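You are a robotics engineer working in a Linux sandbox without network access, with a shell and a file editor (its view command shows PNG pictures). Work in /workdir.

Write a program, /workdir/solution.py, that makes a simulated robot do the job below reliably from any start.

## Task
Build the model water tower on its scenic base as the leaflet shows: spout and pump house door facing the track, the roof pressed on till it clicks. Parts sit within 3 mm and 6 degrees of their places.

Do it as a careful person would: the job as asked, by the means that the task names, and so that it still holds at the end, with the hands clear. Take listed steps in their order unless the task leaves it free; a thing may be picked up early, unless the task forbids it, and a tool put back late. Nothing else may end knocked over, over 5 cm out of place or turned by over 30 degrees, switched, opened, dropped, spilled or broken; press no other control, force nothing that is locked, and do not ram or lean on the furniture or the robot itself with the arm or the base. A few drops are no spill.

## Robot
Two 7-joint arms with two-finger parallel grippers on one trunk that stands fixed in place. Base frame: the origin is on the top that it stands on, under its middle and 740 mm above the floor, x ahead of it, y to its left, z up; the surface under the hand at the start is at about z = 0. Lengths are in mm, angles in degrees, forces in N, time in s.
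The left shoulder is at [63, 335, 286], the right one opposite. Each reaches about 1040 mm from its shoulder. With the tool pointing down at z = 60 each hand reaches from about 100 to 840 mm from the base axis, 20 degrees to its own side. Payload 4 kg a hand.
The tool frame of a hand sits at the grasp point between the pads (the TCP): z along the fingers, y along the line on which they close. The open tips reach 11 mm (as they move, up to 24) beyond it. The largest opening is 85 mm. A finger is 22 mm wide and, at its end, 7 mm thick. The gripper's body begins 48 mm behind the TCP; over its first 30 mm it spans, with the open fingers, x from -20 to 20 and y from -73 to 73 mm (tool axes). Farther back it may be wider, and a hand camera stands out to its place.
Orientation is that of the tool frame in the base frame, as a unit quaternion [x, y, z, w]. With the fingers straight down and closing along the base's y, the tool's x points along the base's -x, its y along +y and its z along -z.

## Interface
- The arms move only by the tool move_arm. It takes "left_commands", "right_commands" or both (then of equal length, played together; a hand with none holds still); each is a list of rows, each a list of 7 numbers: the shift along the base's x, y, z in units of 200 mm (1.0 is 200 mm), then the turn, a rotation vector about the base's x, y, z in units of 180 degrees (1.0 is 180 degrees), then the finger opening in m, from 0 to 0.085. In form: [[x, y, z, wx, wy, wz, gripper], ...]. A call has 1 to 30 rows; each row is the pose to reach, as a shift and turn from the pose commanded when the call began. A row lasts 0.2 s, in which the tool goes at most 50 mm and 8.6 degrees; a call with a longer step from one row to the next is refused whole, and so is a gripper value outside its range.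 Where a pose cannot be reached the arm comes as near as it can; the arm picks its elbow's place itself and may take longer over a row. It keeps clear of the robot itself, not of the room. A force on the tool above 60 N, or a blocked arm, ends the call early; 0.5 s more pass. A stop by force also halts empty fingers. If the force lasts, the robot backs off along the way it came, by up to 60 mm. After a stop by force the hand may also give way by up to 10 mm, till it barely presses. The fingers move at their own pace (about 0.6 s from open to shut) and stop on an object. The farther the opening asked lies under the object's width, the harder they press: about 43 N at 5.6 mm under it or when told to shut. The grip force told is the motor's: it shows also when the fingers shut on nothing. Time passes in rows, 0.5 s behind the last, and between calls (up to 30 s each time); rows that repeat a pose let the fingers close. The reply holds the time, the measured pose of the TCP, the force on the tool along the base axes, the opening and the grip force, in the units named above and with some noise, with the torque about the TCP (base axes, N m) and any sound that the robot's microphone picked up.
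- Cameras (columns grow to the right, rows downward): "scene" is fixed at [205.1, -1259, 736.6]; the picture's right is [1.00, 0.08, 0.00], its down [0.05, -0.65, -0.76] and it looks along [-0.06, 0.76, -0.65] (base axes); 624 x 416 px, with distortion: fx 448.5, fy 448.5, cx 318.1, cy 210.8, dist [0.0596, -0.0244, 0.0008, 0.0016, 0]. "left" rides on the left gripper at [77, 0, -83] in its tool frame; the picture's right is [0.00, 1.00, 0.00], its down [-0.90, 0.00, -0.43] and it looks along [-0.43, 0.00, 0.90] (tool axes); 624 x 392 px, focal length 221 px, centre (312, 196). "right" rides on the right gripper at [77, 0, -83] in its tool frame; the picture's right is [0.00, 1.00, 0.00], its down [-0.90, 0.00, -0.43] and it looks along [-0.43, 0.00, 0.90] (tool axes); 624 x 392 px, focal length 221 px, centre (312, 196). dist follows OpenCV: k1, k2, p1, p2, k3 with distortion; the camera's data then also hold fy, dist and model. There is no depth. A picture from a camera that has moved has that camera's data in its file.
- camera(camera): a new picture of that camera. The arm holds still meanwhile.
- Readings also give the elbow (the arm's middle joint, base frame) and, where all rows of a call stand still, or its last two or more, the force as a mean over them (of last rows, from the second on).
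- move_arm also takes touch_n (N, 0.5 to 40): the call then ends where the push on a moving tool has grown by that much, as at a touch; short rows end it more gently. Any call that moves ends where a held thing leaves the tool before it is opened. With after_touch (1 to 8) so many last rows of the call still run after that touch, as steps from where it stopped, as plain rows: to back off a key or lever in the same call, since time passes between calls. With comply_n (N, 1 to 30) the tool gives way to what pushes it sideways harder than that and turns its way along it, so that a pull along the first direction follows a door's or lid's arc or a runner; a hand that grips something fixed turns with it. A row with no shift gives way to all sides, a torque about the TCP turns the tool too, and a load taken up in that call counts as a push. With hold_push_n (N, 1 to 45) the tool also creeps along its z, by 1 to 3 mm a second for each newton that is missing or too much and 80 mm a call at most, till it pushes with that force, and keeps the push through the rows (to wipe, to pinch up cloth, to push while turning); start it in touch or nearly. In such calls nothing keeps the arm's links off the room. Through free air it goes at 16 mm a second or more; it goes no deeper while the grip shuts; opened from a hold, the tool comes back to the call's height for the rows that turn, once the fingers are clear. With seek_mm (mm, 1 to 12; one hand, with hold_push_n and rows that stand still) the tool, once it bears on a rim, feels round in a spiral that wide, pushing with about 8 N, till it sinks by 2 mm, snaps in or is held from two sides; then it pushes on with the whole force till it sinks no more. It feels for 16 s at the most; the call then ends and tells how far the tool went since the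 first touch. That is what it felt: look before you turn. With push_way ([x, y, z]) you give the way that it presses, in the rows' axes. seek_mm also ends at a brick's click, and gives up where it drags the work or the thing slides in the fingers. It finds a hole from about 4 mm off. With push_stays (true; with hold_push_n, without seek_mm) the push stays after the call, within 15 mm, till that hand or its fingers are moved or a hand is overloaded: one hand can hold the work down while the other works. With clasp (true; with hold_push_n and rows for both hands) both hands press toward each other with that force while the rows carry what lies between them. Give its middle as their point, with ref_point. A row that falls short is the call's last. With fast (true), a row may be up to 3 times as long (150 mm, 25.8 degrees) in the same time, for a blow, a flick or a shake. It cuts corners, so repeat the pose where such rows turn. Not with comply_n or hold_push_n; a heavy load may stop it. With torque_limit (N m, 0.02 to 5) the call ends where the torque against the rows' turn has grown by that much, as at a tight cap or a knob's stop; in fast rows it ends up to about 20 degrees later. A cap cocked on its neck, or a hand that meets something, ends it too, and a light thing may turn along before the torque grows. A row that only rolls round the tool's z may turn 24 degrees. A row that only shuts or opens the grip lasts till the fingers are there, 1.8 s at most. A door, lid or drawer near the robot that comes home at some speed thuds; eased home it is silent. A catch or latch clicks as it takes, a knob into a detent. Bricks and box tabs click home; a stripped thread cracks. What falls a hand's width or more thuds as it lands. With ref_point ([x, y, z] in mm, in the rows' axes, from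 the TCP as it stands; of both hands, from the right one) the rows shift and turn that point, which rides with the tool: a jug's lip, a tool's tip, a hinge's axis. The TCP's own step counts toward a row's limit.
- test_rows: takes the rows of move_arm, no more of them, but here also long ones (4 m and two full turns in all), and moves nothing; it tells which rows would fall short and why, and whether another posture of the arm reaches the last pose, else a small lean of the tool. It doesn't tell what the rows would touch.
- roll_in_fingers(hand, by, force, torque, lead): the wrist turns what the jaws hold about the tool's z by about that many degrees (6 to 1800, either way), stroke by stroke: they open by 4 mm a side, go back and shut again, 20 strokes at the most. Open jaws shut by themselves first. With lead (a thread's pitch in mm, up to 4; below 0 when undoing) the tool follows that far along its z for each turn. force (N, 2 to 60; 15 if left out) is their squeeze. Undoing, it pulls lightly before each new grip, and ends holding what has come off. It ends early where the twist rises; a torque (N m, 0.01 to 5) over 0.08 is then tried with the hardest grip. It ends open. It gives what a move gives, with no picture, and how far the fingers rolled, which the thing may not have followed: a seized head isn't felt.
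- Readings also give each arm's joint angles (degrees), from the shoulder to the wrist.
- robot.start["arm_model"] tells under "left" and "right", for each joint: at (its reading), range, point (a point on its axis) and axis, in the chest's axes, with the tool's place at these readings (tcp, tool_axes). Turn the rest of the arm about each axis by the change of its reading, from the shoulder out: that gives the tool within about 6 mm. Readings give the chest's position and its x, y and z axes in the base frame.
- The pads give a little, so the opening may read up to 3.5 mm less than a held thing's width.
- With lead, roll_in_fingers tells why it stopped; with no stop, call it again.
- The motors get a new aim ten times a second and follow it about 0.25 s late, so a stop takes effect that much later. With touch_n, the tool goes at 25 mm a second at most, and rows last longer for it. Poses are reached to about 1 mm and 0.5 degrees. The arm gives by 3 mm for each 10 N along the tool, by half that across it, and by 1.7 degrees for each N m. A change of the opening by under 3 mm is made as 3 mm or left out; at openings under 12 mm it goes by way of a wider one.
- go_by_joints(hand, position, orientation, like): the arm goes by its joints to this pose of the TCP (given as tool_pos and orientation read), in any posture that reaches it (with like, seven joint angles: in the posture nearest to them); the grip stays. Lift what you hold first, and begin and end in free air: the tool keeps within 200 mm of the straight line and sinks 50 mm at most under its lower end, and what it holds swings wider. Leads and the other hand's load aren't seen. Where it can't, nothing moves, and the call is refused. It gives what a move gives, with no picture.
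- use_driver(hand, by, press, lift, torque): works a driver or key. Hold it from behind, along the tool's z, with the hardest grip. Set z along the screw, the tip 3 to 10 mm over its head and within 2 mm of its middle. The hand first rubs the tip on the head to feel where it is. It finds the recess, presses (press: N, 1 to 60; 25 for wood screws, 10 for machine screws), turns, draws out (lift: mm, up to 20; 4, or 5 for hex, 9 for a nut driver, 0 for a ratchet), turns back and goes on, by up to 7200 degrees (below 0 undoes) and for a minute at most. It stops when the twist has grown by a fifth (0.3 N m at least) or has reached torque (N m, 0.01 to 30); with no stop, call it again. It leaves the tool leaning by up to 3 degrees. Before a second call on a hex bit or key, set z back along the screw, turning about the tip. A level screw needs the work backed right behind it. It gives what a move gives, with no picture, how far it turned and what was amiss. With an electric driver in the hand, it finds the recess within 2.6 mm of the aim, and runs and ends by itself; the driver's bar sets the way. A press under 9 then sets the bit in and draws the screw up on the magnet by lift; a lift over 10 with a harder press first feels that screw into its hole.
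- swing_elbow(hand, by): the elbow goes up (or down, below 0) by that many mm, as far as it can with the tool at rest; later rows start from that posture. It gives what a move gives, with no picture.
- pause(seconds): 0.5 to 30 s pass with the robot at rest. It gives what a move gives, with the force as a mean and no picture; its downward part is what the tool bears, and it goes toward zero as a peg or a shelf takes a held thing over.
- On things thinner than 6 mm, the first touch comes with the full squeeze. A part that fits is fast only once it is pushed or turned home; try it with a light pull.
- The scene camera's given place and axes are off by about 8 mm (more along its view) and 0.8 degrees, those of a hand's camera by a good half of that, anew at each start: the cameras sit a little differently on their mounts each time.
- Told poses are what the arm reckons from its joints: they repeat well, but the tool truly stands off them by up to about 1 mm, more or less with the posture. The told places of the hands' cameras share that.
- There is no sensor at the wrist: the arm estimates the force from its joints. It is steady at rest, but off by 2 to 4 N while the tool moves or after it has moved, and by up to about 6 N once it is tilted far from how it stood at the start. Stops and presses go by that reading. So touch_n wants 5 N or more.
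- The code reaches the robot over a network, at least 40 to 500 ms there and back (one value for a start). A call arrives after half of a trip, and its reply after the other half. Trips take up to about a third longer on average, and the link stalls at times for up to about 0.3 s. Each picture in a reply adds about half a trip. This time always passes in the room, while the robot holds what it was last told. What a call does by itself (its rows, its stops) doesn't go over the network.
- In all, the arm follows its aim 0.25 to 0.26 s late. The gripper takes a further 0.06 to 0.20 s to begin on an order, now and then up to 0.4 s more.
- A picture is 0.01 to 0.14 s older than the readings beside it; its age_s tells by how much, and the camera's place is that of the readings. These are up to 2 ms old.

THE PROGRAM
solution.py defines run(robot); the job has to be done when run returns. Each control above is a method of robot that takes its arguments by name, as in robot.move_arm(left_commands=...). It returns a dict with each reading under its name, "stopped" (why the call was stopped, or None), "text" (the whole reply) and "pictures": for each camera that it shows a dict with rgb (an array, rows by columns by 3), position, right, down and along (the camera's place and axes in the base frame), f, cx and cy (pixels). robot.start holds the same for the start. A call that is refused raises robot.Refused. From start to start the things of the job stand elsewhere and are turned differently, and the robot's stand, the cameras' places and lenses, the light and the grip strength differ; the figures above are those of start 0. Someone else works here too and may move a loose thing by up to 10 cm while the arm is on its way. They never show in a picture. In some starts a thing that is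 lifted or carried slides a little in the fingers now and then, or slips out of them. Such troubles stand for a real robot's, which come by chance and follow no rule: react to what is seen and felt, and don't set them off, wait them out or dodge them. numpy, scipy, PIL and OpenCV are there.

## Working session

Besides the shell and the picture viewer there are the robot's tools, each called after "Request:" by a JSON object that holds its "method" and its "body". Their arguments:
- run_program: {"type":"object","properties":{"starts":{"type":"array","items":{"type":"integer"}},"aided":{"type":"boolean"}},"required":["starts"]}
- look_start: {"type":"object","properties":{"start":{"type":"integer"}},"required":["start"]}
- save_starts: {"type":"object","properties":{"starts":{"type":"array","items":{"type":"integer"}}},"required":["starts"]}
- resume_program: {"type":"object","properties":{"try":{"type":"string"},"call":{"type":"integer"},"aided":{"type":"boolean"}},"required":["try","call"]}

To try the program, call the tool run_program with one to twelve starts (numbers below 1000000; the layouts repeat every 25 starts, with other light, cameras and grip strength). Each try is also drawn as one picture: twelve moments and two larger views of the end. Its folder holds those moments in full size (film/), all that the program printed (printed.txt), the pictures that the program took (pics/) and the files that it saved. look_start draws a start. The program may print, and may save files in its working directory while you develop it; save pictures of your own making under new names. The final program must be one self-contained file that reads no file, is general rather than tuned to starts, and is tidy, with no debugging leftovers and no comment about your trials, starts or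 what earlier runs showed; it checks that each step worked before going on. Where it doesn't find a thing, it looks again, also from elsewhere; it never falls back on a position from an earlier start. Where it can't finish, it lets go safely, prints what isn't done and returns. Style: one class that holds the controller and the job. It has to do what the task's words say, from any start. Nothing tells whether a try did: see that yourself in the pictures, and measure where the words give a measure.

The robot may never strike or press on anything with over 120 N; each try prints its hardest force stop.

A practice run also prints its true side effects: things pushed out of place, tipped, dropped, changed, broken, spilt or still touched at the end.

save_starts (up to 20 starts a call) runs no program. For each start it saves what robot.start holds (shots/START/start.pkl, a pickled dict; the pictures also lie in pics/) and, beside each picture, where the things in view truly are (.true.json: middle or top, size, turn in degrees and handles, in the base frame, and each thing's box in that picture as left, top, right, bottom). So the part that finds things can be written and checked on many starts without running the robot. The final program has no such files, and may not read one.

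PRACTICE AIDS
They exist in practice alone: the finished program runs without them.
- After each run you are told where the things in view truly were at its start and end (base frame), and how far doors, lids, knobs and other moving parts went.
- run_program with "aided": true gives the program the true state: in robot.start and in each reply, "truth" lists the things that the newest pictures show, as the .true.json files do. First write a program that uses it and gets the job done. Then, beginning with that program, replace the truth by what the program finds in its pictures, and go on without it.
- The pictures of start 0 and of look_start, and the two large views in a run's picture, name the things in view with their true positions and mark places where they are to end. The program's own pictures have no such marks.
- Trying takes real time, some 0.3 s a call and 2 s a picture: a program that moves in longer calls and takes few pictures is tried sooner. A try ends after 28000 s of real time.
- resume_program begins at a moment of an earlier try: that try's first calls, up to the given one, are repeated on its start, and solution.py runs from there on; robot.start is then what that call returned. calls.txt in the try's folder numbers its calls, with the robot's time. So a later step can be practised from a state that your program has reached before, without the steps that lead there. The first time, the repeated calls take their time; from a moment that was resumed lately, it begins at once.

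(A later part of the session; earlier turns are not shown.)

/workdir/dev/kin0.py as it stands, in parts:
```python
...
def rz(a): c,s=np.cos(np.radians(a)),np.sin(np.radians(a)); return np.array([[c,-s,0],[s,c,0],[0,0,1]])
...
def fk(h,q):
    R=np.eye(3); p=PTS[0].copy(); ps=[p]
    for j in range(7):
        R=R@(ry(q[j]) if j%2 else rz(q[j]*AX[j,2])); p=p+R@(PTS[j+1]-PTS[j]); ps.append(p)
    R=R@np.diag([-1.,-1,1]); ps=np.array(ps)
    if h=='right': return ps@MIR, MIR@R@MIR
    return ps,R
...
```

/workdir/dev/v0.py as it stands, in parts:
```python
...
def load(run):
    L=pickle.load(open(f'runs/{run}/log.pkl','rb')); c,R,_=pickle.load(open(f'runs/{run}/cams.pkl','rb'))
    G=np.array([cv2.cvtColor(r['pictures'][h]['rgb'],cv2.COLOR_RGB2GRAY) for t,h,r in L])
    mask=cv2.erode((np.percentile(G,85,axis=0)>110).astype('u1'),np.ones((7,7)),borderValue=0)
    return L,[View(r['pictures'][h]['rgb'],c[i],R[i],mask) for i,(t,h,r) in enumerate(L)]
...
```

View /workdir/start0/pics/000_scene.png

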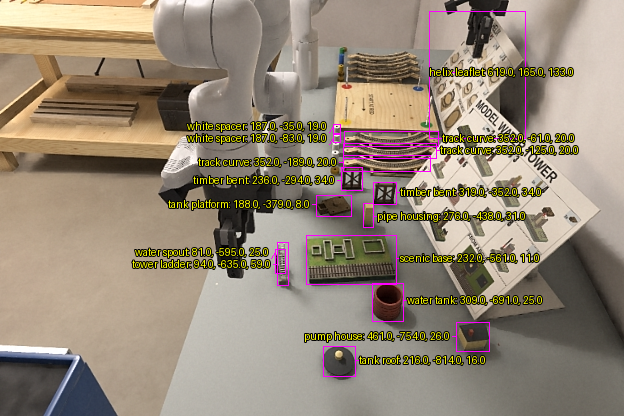

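View /workdir/tmp/sheet0.png

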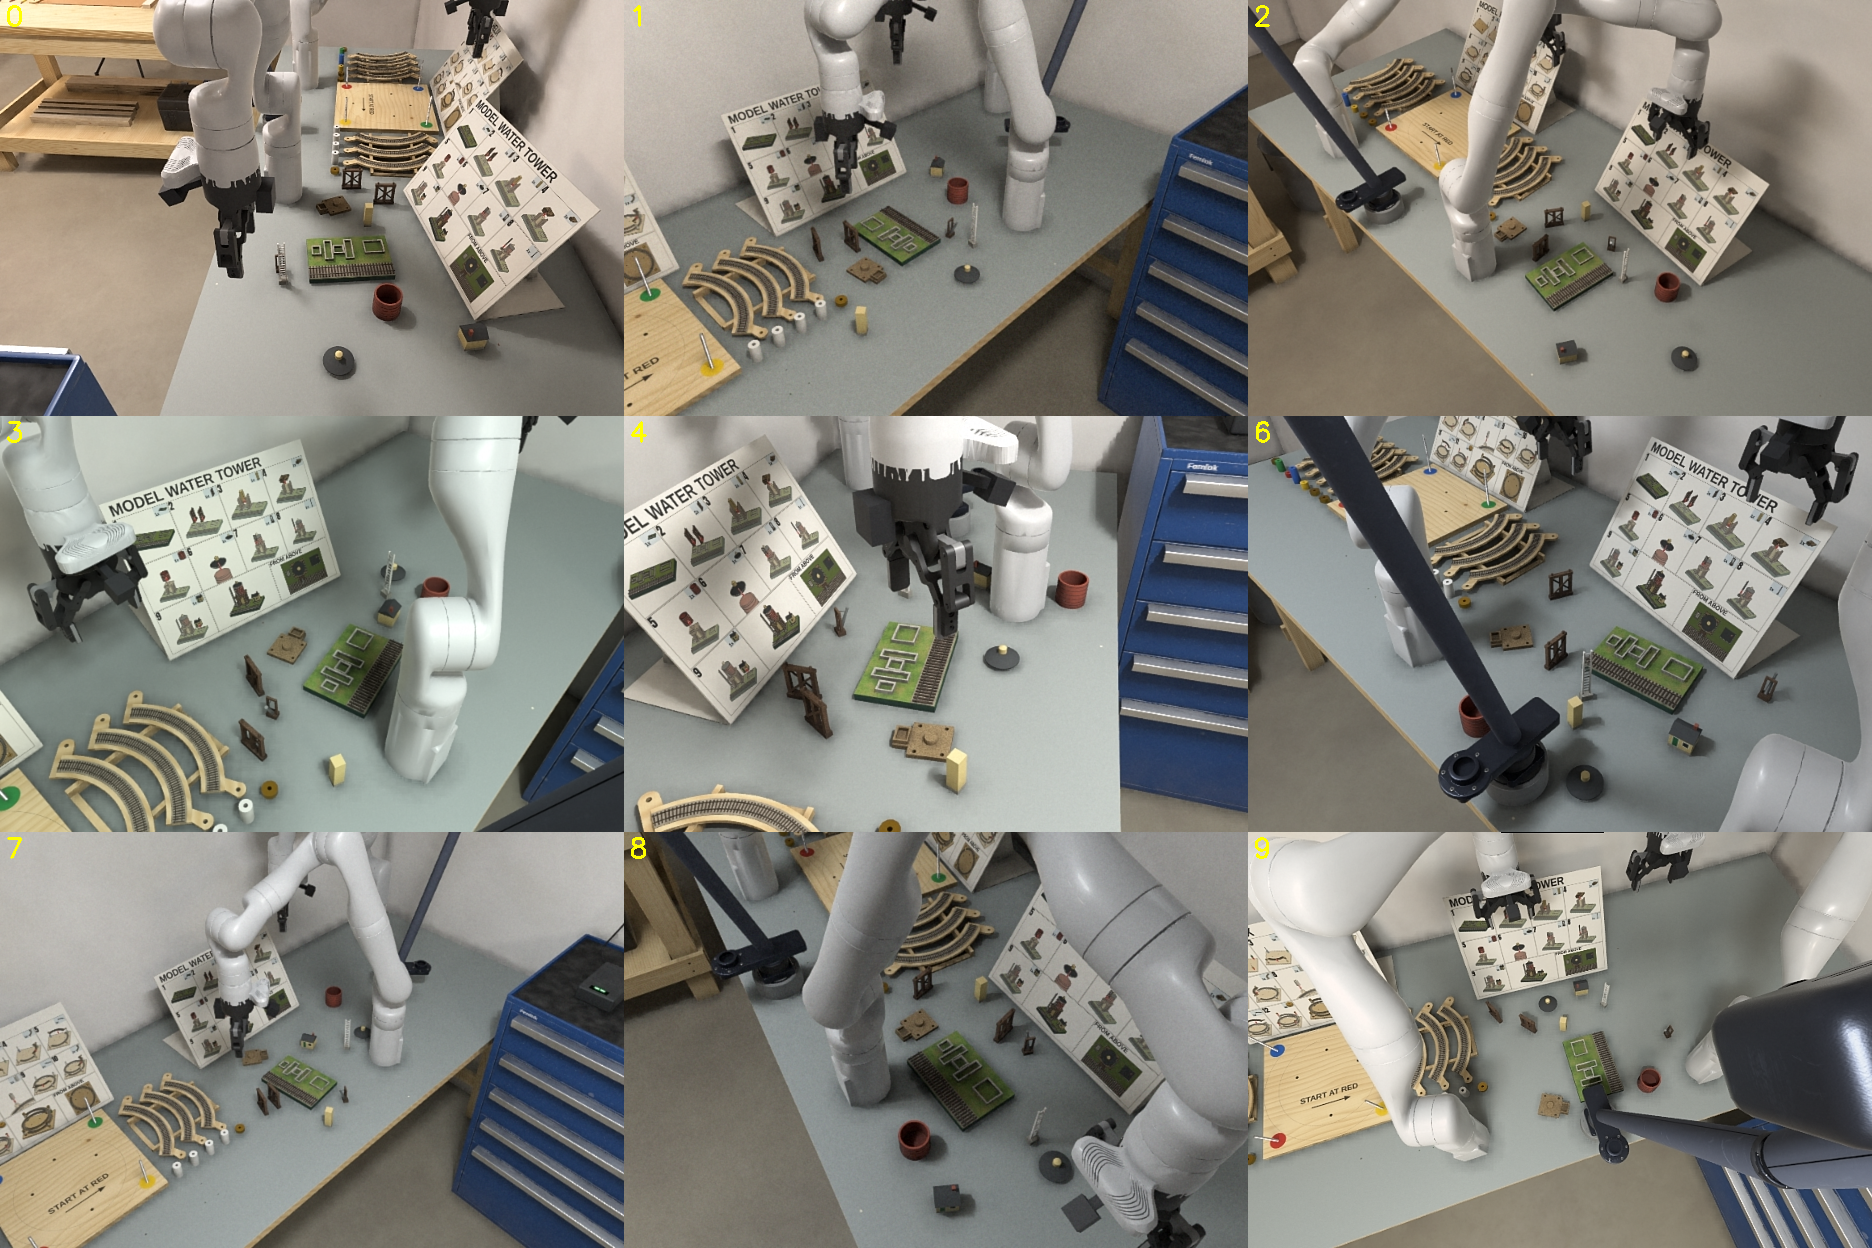

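```bash
cd /workdir && ls runs/006_start0 runs/006_start0/pics | head -30; cat runs/006_start0/pics/000_right.json; python3 -c "
import json
d=json.load(open('shots/0/pics/000_scene.true.json')); print(d.keys()); print(d['things'][:3])
import pickle
L=pickle.load(open('runs/006_start0/log.pkl','rb')); print(len(L)); print([t for t,h,r in L]); print({k:(v if k!='pictures' else {a:{c:(e if c!='rgb' else 0) for c,e in b.items()} for a,b in v.items()}) for k,v in L[0][2].items() if k!='truth'})
"; cat dev/e3.py dev/e5.py
```

```text
runs/006_start0:
calls.txt
cams.pkl
film
film.png
log.pkl
pics
printed.txt
solution.py

runs/006_start0/pics:
000_left.json
000_left.png
000_right.json
000_right.png
000_scene.json
000_scene.png
006_right.json
006_right.png
012_right.json
012_right.png
018_right.json
018_right.png
024_right.json
024_right.png
030_right.json
030_right.png
036_right.json
036_right.png
042_right.json
{"position": [-12.1, -800.2, 353.9], "right": [0.0008, 1.0, 0.0012], "down": [0.903, -0.0012, 0.4295], "along": [0.4295, 0.0007, -0.903], "f": 221.1, "cx": 312.0, "cy": 196.0, "age_s": 0.014}dict_keys(['time_s', 'things'])
[{'name': 'scenic base', 'centre': [232.0, -561.0, 11.0], 'size': [184.0, 124.0, 21.0], 'yaw': 8.0, 'tilt': 0, 'foot_top_z': [0.0, 21.0], 'box': [306, 235, 396, 284]}, {'name': 'timber bent', 'centre': [319.0, -352.0, 34.0], 'size': [12.0, 52.0, 68.0], 'yaw': -87.0, 'tilt': 0, 'foot_top_z': [0.0, 68.0], 'box': [373, 182, 396, 204]}, {'name': 'timber bent', 'centre': [236.0, -294.0, 34.0], 'size': [12.0, 52.0, 68.0], 'yaw': -84.0, 'tilt': 0, 'foot_top_z': [0.0, 68.0], 'box': [341, 167, 362, 190]}]
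63
[('scenic base', 180, 85, 120), ('scenic base', 180, 55, 150), ('scenic base', 225, 55, 150), ('scenic base', 270, 85, 120), ('scenic base', 270, 55, 150), ('scenic base', 270, 30, 150), ('scenic base', 180, 30, 150), ('scenic base', 315, 55, 150), ('scenic base', 0, 30, 150), ('scenic base', 0, 55, 150), ('scenic base', 0, 85, 120), ('scenic base', 45, 55, 150), ('scenic base', 90, 85, 120), ('tower ladder', 180, 88, 95), ('tower ladder', 225, 55, 85), ('tower ladder', 270, 55, 85), ('tower ladder', 270, 25, 100), ('tower ladder', 315, 55, 85), ('tower ladder', 0, 25, 100), ('tower ladder', 0, 55, 85), ('tower ladder', 90, 25, 100), ('tower ladder', 45, 55, 85), ('tower ladder', 90, 55, 85), ('tower ladder', 0, 88, 95), ('tower ladder', 135, 55, 85), ('water tank', 0, 88, 95), ('water tank', 0, 55, 85), ('water tank', 315, 55, 85), ('water tank', 45, 55, 85), ('water tank', 90, 55, 85), ('water tank', 90, 25, 100), ('water tank', 0, 25, 100), ('water tank', 135, 55, 85), ('water tank', 270, 25, 100), ('water tank', 180, 25, 100), ('water tank', 180, 55, 85), ('water tank', 180, 88, 95), ('water tank', 225, 55, 85), ('water tank', 270, 55, 85), ('water spout', 0, 88, 110), ('water spout', 0, 55, 100), ('water spout', 180, 25, 100), ('water spout', 45, 55, 100), ('water spout', 0, 25, 100), ('water spout', 90, 25, 150), ('water spout', 90, 55, 135), ('water spout', 180, 55, 85), ('water spout', 135, 55, 115), ('water spout', 180, 88, 95), ('tank roof', 90, 55, 85), ('tank roof', 135, 55, 85), ('tank roof', 180, 88, 95), ('tank roof', 180, 55, 85), ('tank roof', 180, 25, 100), ('tank roof', 90, 25, 100), ('tank roof', 225, 55, 85), ('tank roof', 270, 25, 100), ('tank roof', 270, 55, 85), ('tank roof', 0, 25, 150), ('tank roof', 315, 55, 85), ('tank roof', 0, 55, 85), ('tank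 roof', 0, 88, 95), ('tank roof', 45, 55, 85)]
{'stopped': None, 'text': 'taken', 'taken': '', 'pictures': {'right': {'position': array([ 221.6, -562.5,  130. ]), 'right': array([-0.1421,  0.9899,  0.0036]), 'down': array([0.829 , 0.117 , 0.5469]), 'along': array([ 0.5409,  0.0808, -0.8372]), 'f': 221.1, 'cx': 312.0, 'cy': 196.0, 'age_s': 0.042, 'rgb': 0}}, 'pose': (array([ 307.7, -550.6,   58.1]), array([[-0.98093245, -0.14228434,  0.13238843],
       [-0.1404076 ,  0.98981597,  0.02345329],
       [-0.13437721,  0.00441775, -0.9909204 ]]))}
def orbit(s,h,things,names,views,safe=200):
    HP=handpts(85)
    for t in things:
        if t['name'] not in names: continue
        c=np.array(t['centre'],float); cand=[]
        for az,el,dist in views[t['name']] if isinstance(views,dict) else views:
            a=np.radians(az+t['yaw']); e=np.radians(el)
            best=None
            for extra in (0,15,30,50,75):
                cam=c+(dist+extra)*np.array([np.cos(a)*np.cos(e),np.sin(a)*np.cos(e),np.sin(e)])
                for dy in (0,25,-25):
                    for off in (0,15,28):
                        R=down(np.degrees(a)+180+dy,90-el-25.5+off); p=cam-R@CAM
                        q=ik(h,p,R); qu=ik(h,[p[0],p[1],max(p[2],safe)],R)
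                        if okq(q,6) and okq(qu,6) and clearance(HP@R.T+p,things)>10: best=(q[6],p,R,(az,el,dist+extra)); break
                    if best: break
                if best: break
            if best: cand.append(best)
        for _,p,R,tag in sorted(cand,key=lambda b:b[0]):
            p0,R0=s.pose(h)
            if p0[2]<safe: s.go(h,[p0[0],p0[1],safe])
            jgo(s,h,np.array([p[0],p[1],max(p[2],safe)]),R)
            s.go(h,p,R); s.last=s.r.pause(seconds=.5); s.snap(h,(t['name'],*tag)); s.log[-1][2]['pose']=s.pose(h)
def run(robot):
    s=H(robot); things=robot.start['truth']
    things=things+[dict(name='leaflet',centre=[545,-520,133],yaw=-90,size=[420,193,265])]
    s.go('left',[400,150,350])
    V=[(a,55,85) for a in range(0,360,45)]+[(a,25,100) for a in range(0,360,90)]+[(0,88,95),(180,88,95)]
    VB=[(a,55,150) for a in range(0,360,45)]+[(a,30,150) for a in range(0,360,90)]+[(a,85,120) for a in range(0,360,90)]
    orbit(s,'right',things,['scenic base'],VB)
    orbit(s,'right',things,['tank roof','water tank','water spout','tower ladder'],V)
    s.save()
def run(robot):
    s=H(robot); h='right'; np.set_printoptions(precision=2,suppress=True,linewidth=160)
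    def gj(p,R):
        q=ik(h,p,R); t0=s.last['time']; t=time.time()
        try: s.last=robot.go_by_joints(hand=h,position=list(map(float,p)),orientation=Rot.from_matrix(R).as_quat().tolist(),like=q.tolist())
        except robot.Refused as e: print('refused',e); return
        print('gj',q,s.last[h+'_joint angles'],s.pose(h)[0]-p,'dt',round(s.last['time']-t0,1),round(time.time()-t,1))
    def err(tag,p,R):
        a,B=s.pose(h); print(tag,a-p,Rot.from_matrix(B@R.T).as_rotvec(degrees=True),s.last[h+'_wrist_force'],s.last['time'])
    def cam(tag):
        r=robot.camera(camera=h)['pictures'][h]; a,B=s.pose(h); print(tag,r['position']-a-B@CAM)
    gj([250,-700,250],down(60)); print(s.last['text'][:60], [k for k in s.last])
    gj([330,-250,300],down(100)); gj([330,-250,300],down(-20)); gj([0,-700,300],down(0)); gj([100,-800,200],down(100))
    R=down(100)
    for p in ([100,-800,100],[102,-800,100],[102,-799.5,100],[102,-799.5,90],[102,-799.5,80]):
        p=np.array(p,float)
        for k in range(3):
            s.go(h,p,R,step=25); err('go',p,R)
        cam('  cam'); s.last=robot.pause(seconds=1); err('  pause',p,R); cam('  cam')
    for g in (.085,.06,.04,.02,0):
        s.go(h,[100,-900,40],R,g); s.snap(h,('fing',g,s.last[h+'_finger_gap'])); s.log[-1][2]['pose']=s.pose(h)
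        s.go(h,[100,-900,0],R,touch_n=6); err('touch',np.zeros(3),R); print(s.last[h+'_finger_gap'],s.last['stopped'],s.last['time'])
        s.last=robot.pause(seconds=.5); err(' rest',np.zeros(3),R)
        s.last=robot.move_arm(right_commands=[[0,0,1/200,0,0,0,g]]); err(' +1',np.zeros(3),R)
        s.last=robot.move_arm(right_commands=[[0,0,2/200,0,0,0,g]]); err(' +2',np.zeros(3),R)
        s.go(h,[100,-900,40],R)
    print(s.last['text'])
    s.save()
```

```bash
cd /workdir && python3 -c "
import pickle,cv2,numpy as np
L=pickle.load(open('runs/008_start0/log.pkl','rb'))
ims=[r['pictures'][h]['rgb'][:,:,::-1] for t,h,r in L]
L2=pickle.load(open('runs/006_start0/log.pkl','rb'))
ims.append(L2[3][2]['pictures']['right']['rgb'][:,:,::-1])
print([t for t,h,r in L])
a=np.vstack([np.hstack(ims[:2]),np.hstack(ims[2:4]),np.hstack(ims[4:6])])
cv2.imwrite('tmp/a.png',cv2.resize(a,None,fx=1.5,fy=1.5,interpolation=cv2.INTER_CUBIC))
"; cat runs/008_start0/printed.txt | tail -40
```

```text
[('fing', 0.085, 85.1), ('fing', 0.06, 60.1), ('fing', 0.04, 40.5), ('fing', 0.02, 20.0), ('fing', 0, 0.0)]
 +1 [  99.8 -900.1   19.6] [ 0.16  0.01 -0.18] [-0.2, 1.6, 0.1] 74.8
 +2 [  99.8 -900.    21.9] [ 0.16  0.01 -0.18] [0.1, 0.2, -1.0] 75.7
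go right [ 100 -900    0] err [ 0.1  0.1 22.2] 0.18 F [0.3, 1.2, 3.0] gap 40.5 0.2 J [-84.9, 52.9, 2.3, 78.6, -2.5, 48.7, 7.7] stopped in row 2 (right hand): the force on the tool changed by as much as was asked; the commanded pose now lies on the row's line, as far along as the tool got t 79.9 [] 0.8
touch [ 100.1 -899.9   22.2] [ 0.    0.   -0.18] [0.3, 1.2, 3.0] 79.9
40.5 stopped in row 2 (right hand): the force on the tool changed by as much as was asked; the commanded pose now lies on the row's line, as far along as the tool got 79.9
 rest [ 100.1 -900.    22.3] [ 0.    0.   -0.18] [0.4, 0.9, 2.4] 81.1
 +1 [ 100.3 -899.7   23.2] [ 0.    0.   -0.18] [-0.1, 0.0, 1.5] 82.0
 +2 [ 100.2 -899.9   25.3] [ 0.    0.   -0.18] [-0.5, 1.2, 0.6] 82.9
go right [ 100 -900    0] err [ 0.  -0.2 24. ] 0.24 F [-2.0, 0.3, 0.4] gap 20.0 0.1 J [-84.8, 52.8, 2.5, 78.2, -2.7, 49.2, 7.8] stopped in row 1 (right hand): the force on the tool changed by as much as was asked; the commanded pose now lies on the row's line, as far along as the tool got t 87.2 [] 0.7
touch [ 100.  -900.2   24. ] [ 0.16  0.01 -0.18] [-2.0, 0.3, 0.4] 87.2
20.0 stopped in row 1 (right hand): the force on the tool changed by as much as was asked; the commanded pose now lies on the row's line, as far along as the tool got 87.2
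 rest [ 100.  -900.4   24. ] [ 0.16  0.01 -0.18] [-2.2, 0.3, 0.0] 88.3
 +1 [ 100.2 -900.4   25. ] [ 0.16  0.01 -0.18] [-1.4, 1.2, -0.2] 89.2
 +2 [ 100.3 -900.5   27.1] [ 0.16  0.01 -0.18] [-1.0, 1.6, -1.5] 90.0
go right [ 100 -900    0] err [-0.1  0.5 23.7] 0.24 F [-0.7, -0.4, 1.4] gap 0.0 32.0 J [-84.7, 52.6, 2.6, 78.8, -2.9, 48.5, 8.0] stopped in row 2 (right hand): the force on the tool changed by as much as was asked; the commanded pose now lies on the row's line, as far along as the tool got t 93.8 [] 1.1
touch [  99.9 -899.5   23.7] [-0.16 -0.01 -0.18] [-0.7, -0.4, 1.4] 93.8
0.0 stopped in row 2 (right hand): the force on the tool changed by as much as was asked; the commanded pose now lies on the row's line, as far along as the tool got 93.8
 rest [  99.8 -899.8   23.7] [-0.16 -0.01 -0.18] [-0.6, -0.9, 0.7] 95.0
 +1 [ 100.1 -900.4   24.7] [-0.16 -0.01 -0.18] [-0.3, 1.3, 0.1] 95.8
 +2 [ 100.1 -900.6   26.7] [-0.16 -0.01 -0.18] [0.3, 0.5, -0.8] 96.7
time: 97.6
left_tool_pos: [542.6, -28.2, 287.4]
left_orientation: [0.0, 1.0, 0.0, 0.0]
left_wrist_force: [0.3, -0.2, 0.2]
left_moment: [0.01, 0.01, -0.01]
left_finger_gap: 85.1
left_finger_force: 0.0
left_joint angles: [32.1, 43.6, -11.7, 46.1, 8.1, 90.9, 139.5]
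left_elbow: [308.2, 180.9, 591.1]
right_tool_pos: [100.0, -899.0, 39.4]
right_orientation: [0.768, -0.641, 0.0, 0.0]
right_wrist_force: [-1.5, -0.2, -1.0]
right_moment: [-0.02, -0.22, -0.02]
right_finger_gap: 0.0
right_finger_force: 32.2
right_joint angles: [-84.7, 51.2, 2.6, 78.5, -2.7, 50.4, 8.4]
right_elbow: [85.1, -656.9, 548.8]
right joints allow a turn about the tool's z of: [220.0, -210.0]
chest position: [-0.1, -0.0, 285.9]
chest axes: [[1.0, 0.0, 0.0], [0.0, 1.0, 0.0], [0.0, 0.0, 1.0]]
```

View /workdir/tmp/a.png

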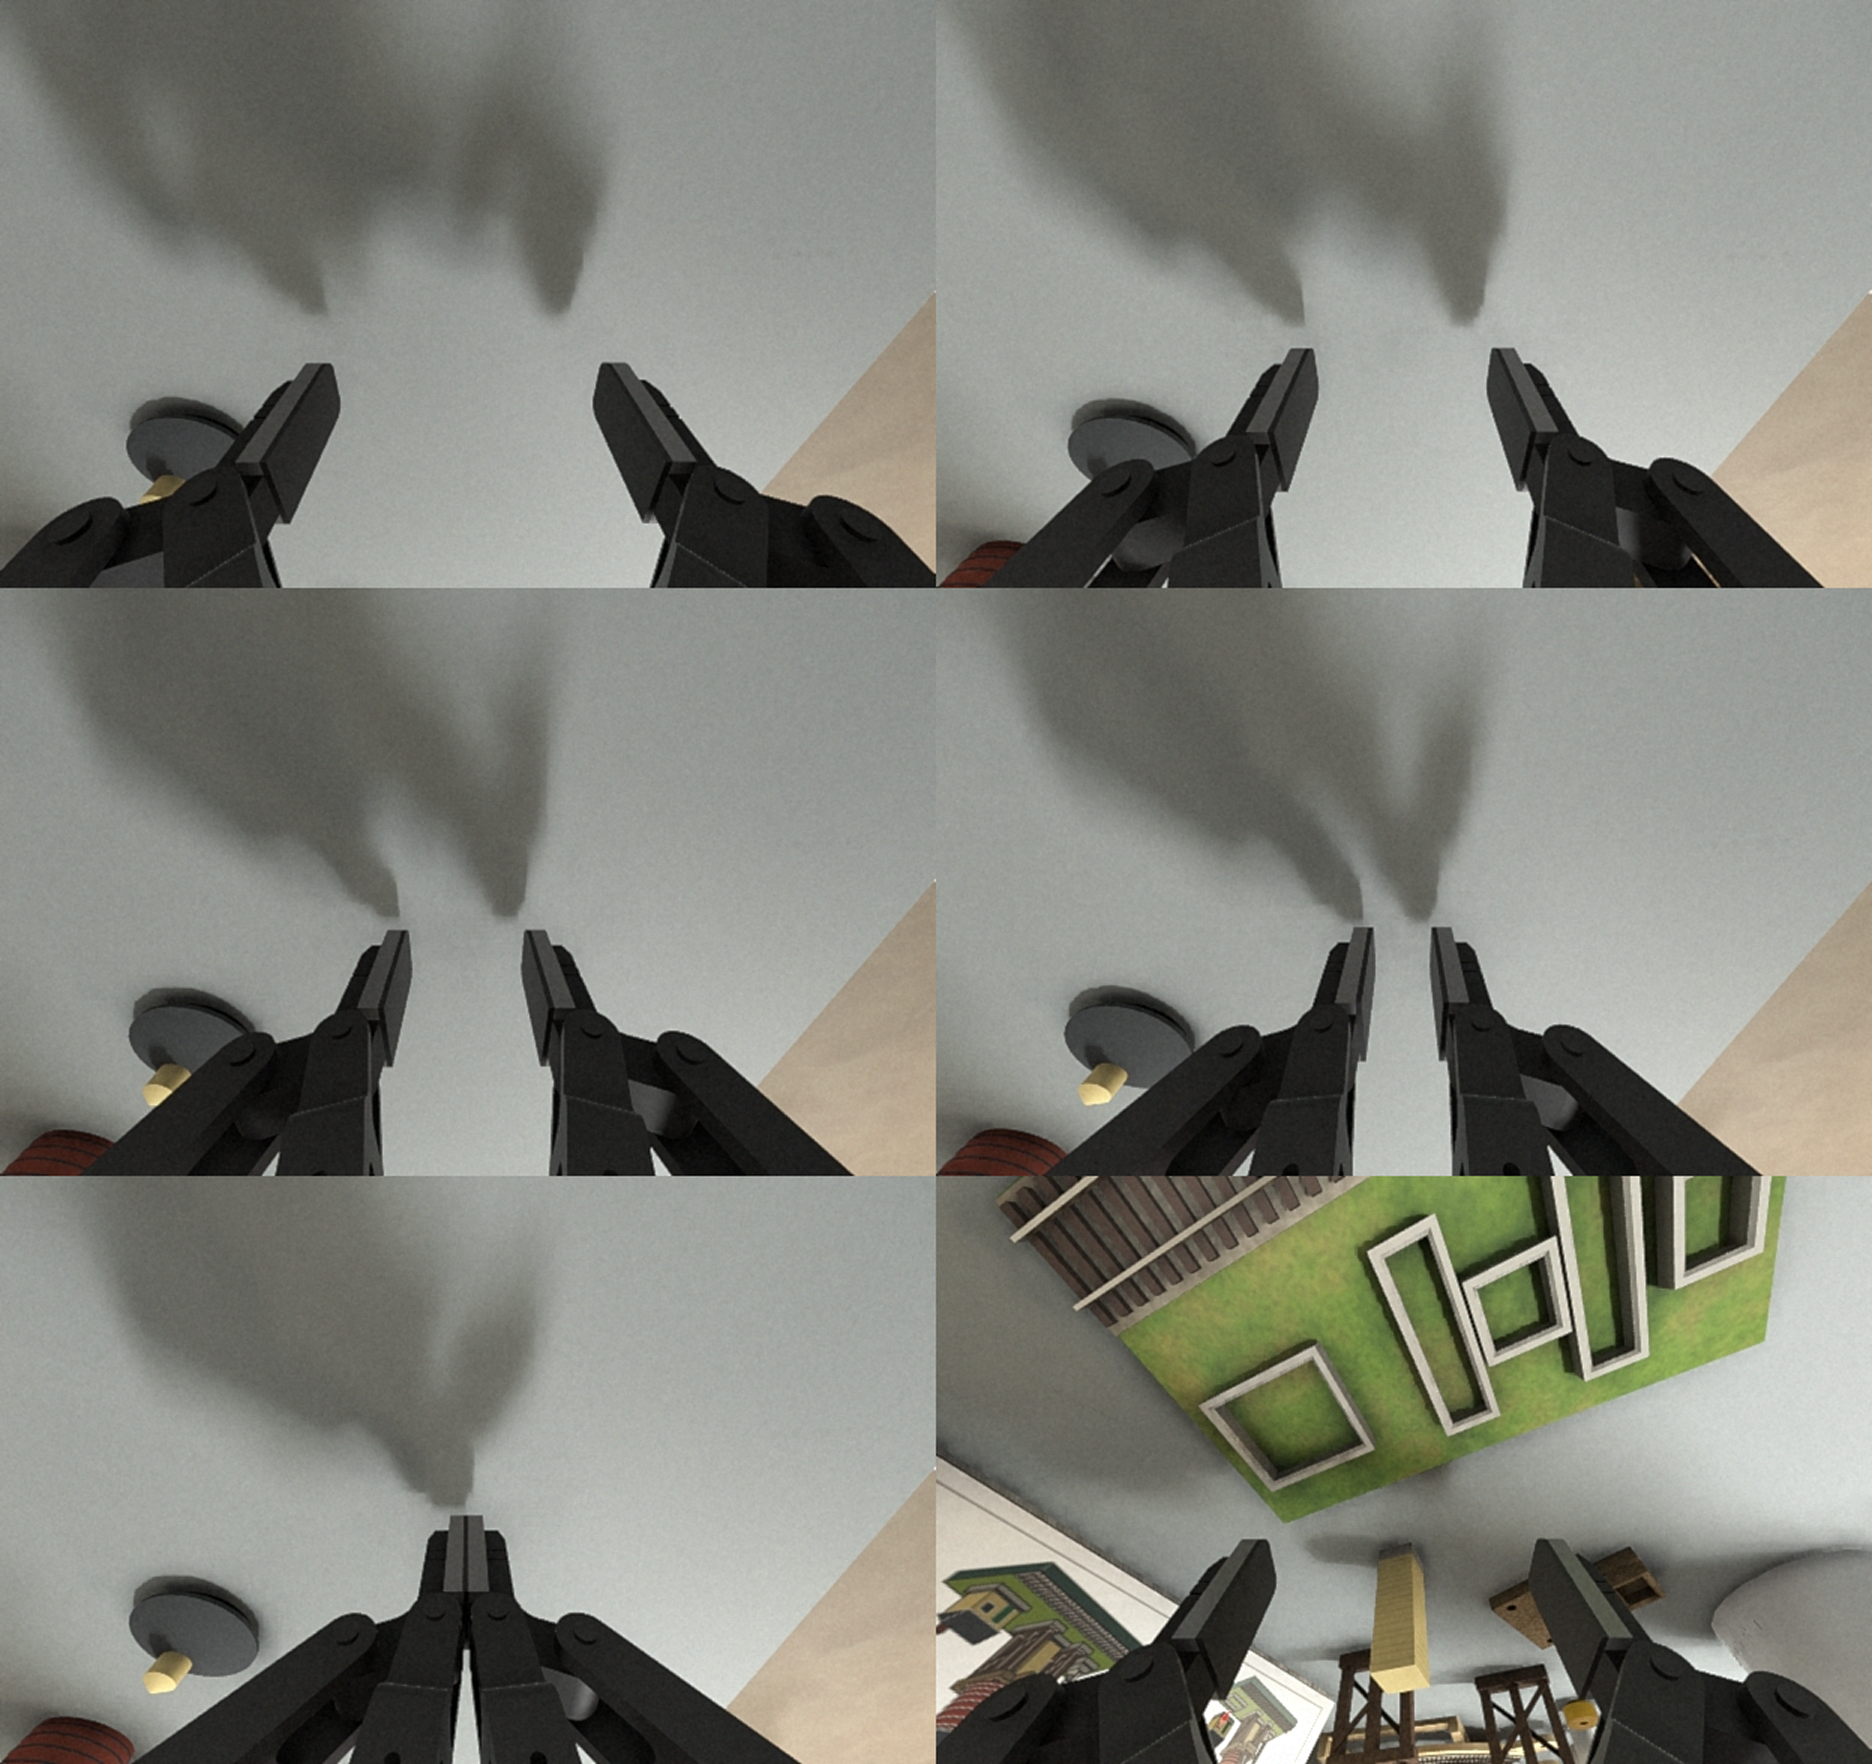

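```bash
cd /workdir && df -h . | tail -1 && cat > tmp/l2.py <<'E'
import pickle, json, numpy as np, glob, os
exec(open('dev/kin0.py').read())
ids=sorted(int(os.path.basename(p)) for p in glob.glob('shots/*'))
names=['scenic base','timber bent','pipe housing','tower ladder','pump house','tank platform','water tank','water spout','tank roof']
def outline(t):
    s=np.array(t['size'])/2; a=np.linspace(-1,1,30)
    P=np.vstack([np.c_[a*s[0],a*0+k*s[1],a*0] for k in(-1,1)]+[np.c_[a*0+k*s[0],a*s[1],a*0] for k in(-1,1)])
    return (P@rz(t['yaw']).T+t['centre'])[:,:2]
for i in ids:
    d=pickle.load(open(f'shots/{i}/start.pkl','rb')); T={}
    for c in ['scene','left','right']:
        for t in json.load(open(f'shots/{i}/pics/000_{c}.true.json'))['things']: T[(t['name'],tuple(t['centre']))]=t
    T=list(T.values())
    e=[np.linalg.norm(fk(h,d[h+'_joint angles'])[0][-1]-d[h+'_tool_pos']) for h in('left','right')]
    cl=[t for t in T if t['name'] not in names and 'leaflet' not in t['name']]
    m=min((np.linalg.norm(outline(a)[:,None]-outline(b),axis=2).min(),a['name'].split()[-1],b['name'].split()[-1]) for a in T if a['name'] in names for b in cl)
    print(i,np.round(e,1),[(t['name'][:5],*map(int,t['centre'][:2]),int(t['yaw'])) for t in T if 'leaflet' in t['name']],round(m[0]),m[1:])
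E
python3 tmp/l2.py; python3 -c "import cv2,scipy,numpy,sys; print(cv2.__version__,scipy.__version__,numpy.__version__,sys.version)"
```

```text
/dev/vda        252G  1.7G   80G   3% /
0 [0.4 0.8] [('helix', 619, 165, -90)] 56 ('bent', 'curve')
1 [0.9 0.6] [] 43 ('bent', 'curve')
2 [0.9 1. ] [('water', 534, -578, -99), ('helix', 619, 165, -90)] 40 ('platform', 'curve')
3 [0.7 0.5] [] 27 ('bent', 'curve')
4 [0.8 0.5] [('water', 487, 143, -139)] 76 ('housing', 'nut')
6 [0.6 0.5] [('water', 532, 56, -100)] 84 ('platform', 'nut')
7 [0.7 0.5] [('water', 542, 177, -132)] 67 ('bent', 'nut')
8 [0.4 0.5] [] 33 ('bent', 'curve')
9 [0.9 0.4] [('water', 553, 14, -93)] 68 ('bent', 'curve')
10 [0.4 0.2] [('water', 525, 156, -138)] 60 ('bent', 'curve')
11 [0.7 0.5] [('helix', 619, 165, -90)] 119 ('bent', 'curve')
12 [0.3 0.4] [('helix', 619, 165, -90)] 124 ('bent', 'curve')
13 [0.2 0.5] [('water', 508, 135, -130)] 94 ('housing', 'curve')
14 [0.5 0.4] [('water', 531, -22, -86)] 30 ('housing', 'nut')
15 [0.7 0.3] [] 31 ('bent', 'nut')
16 [0.7 0.6] [('helix', 619, 165, -90)] 38 ('bent', 'curve')
17 [0.6 0.3] [('helix', 619, 165, -90)] 53 ('platform', 'curve')
18 [1.  0.5] [('water', 563, -481, -94)] 45 ('bent', 'curve')
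19 [0.3 0.5] [('water', 517, 167, -123)] 71 ('housing', 'curve')
20 [0.7 0.8] [('water', 500, 159, -130)] 67 ('tank', 'nut')
21 [0.2 0.5] [('water', 528, 151, -139)] 64 ('platform', 'nut')
22 [0.5 0.4] [('water', 547, -107, -81)] 18 ('housing', 'curve')
23 [0.4 0.3] [('water', 517, 140, -141)] 76 ('bent', 'curve')
24 [0.4 0.2] [('helix', 619, 265, -90)] 96 ('platform', 'curve')
30 [0.7 0.4] [('water', 445, 165, -137)] 122 ('bent', 'curve')
4.12.0 1.16.1 2.3.5 3.13.15 (main, Aug  5 2026, 12:25:43) [GCC 15.3.0]
```

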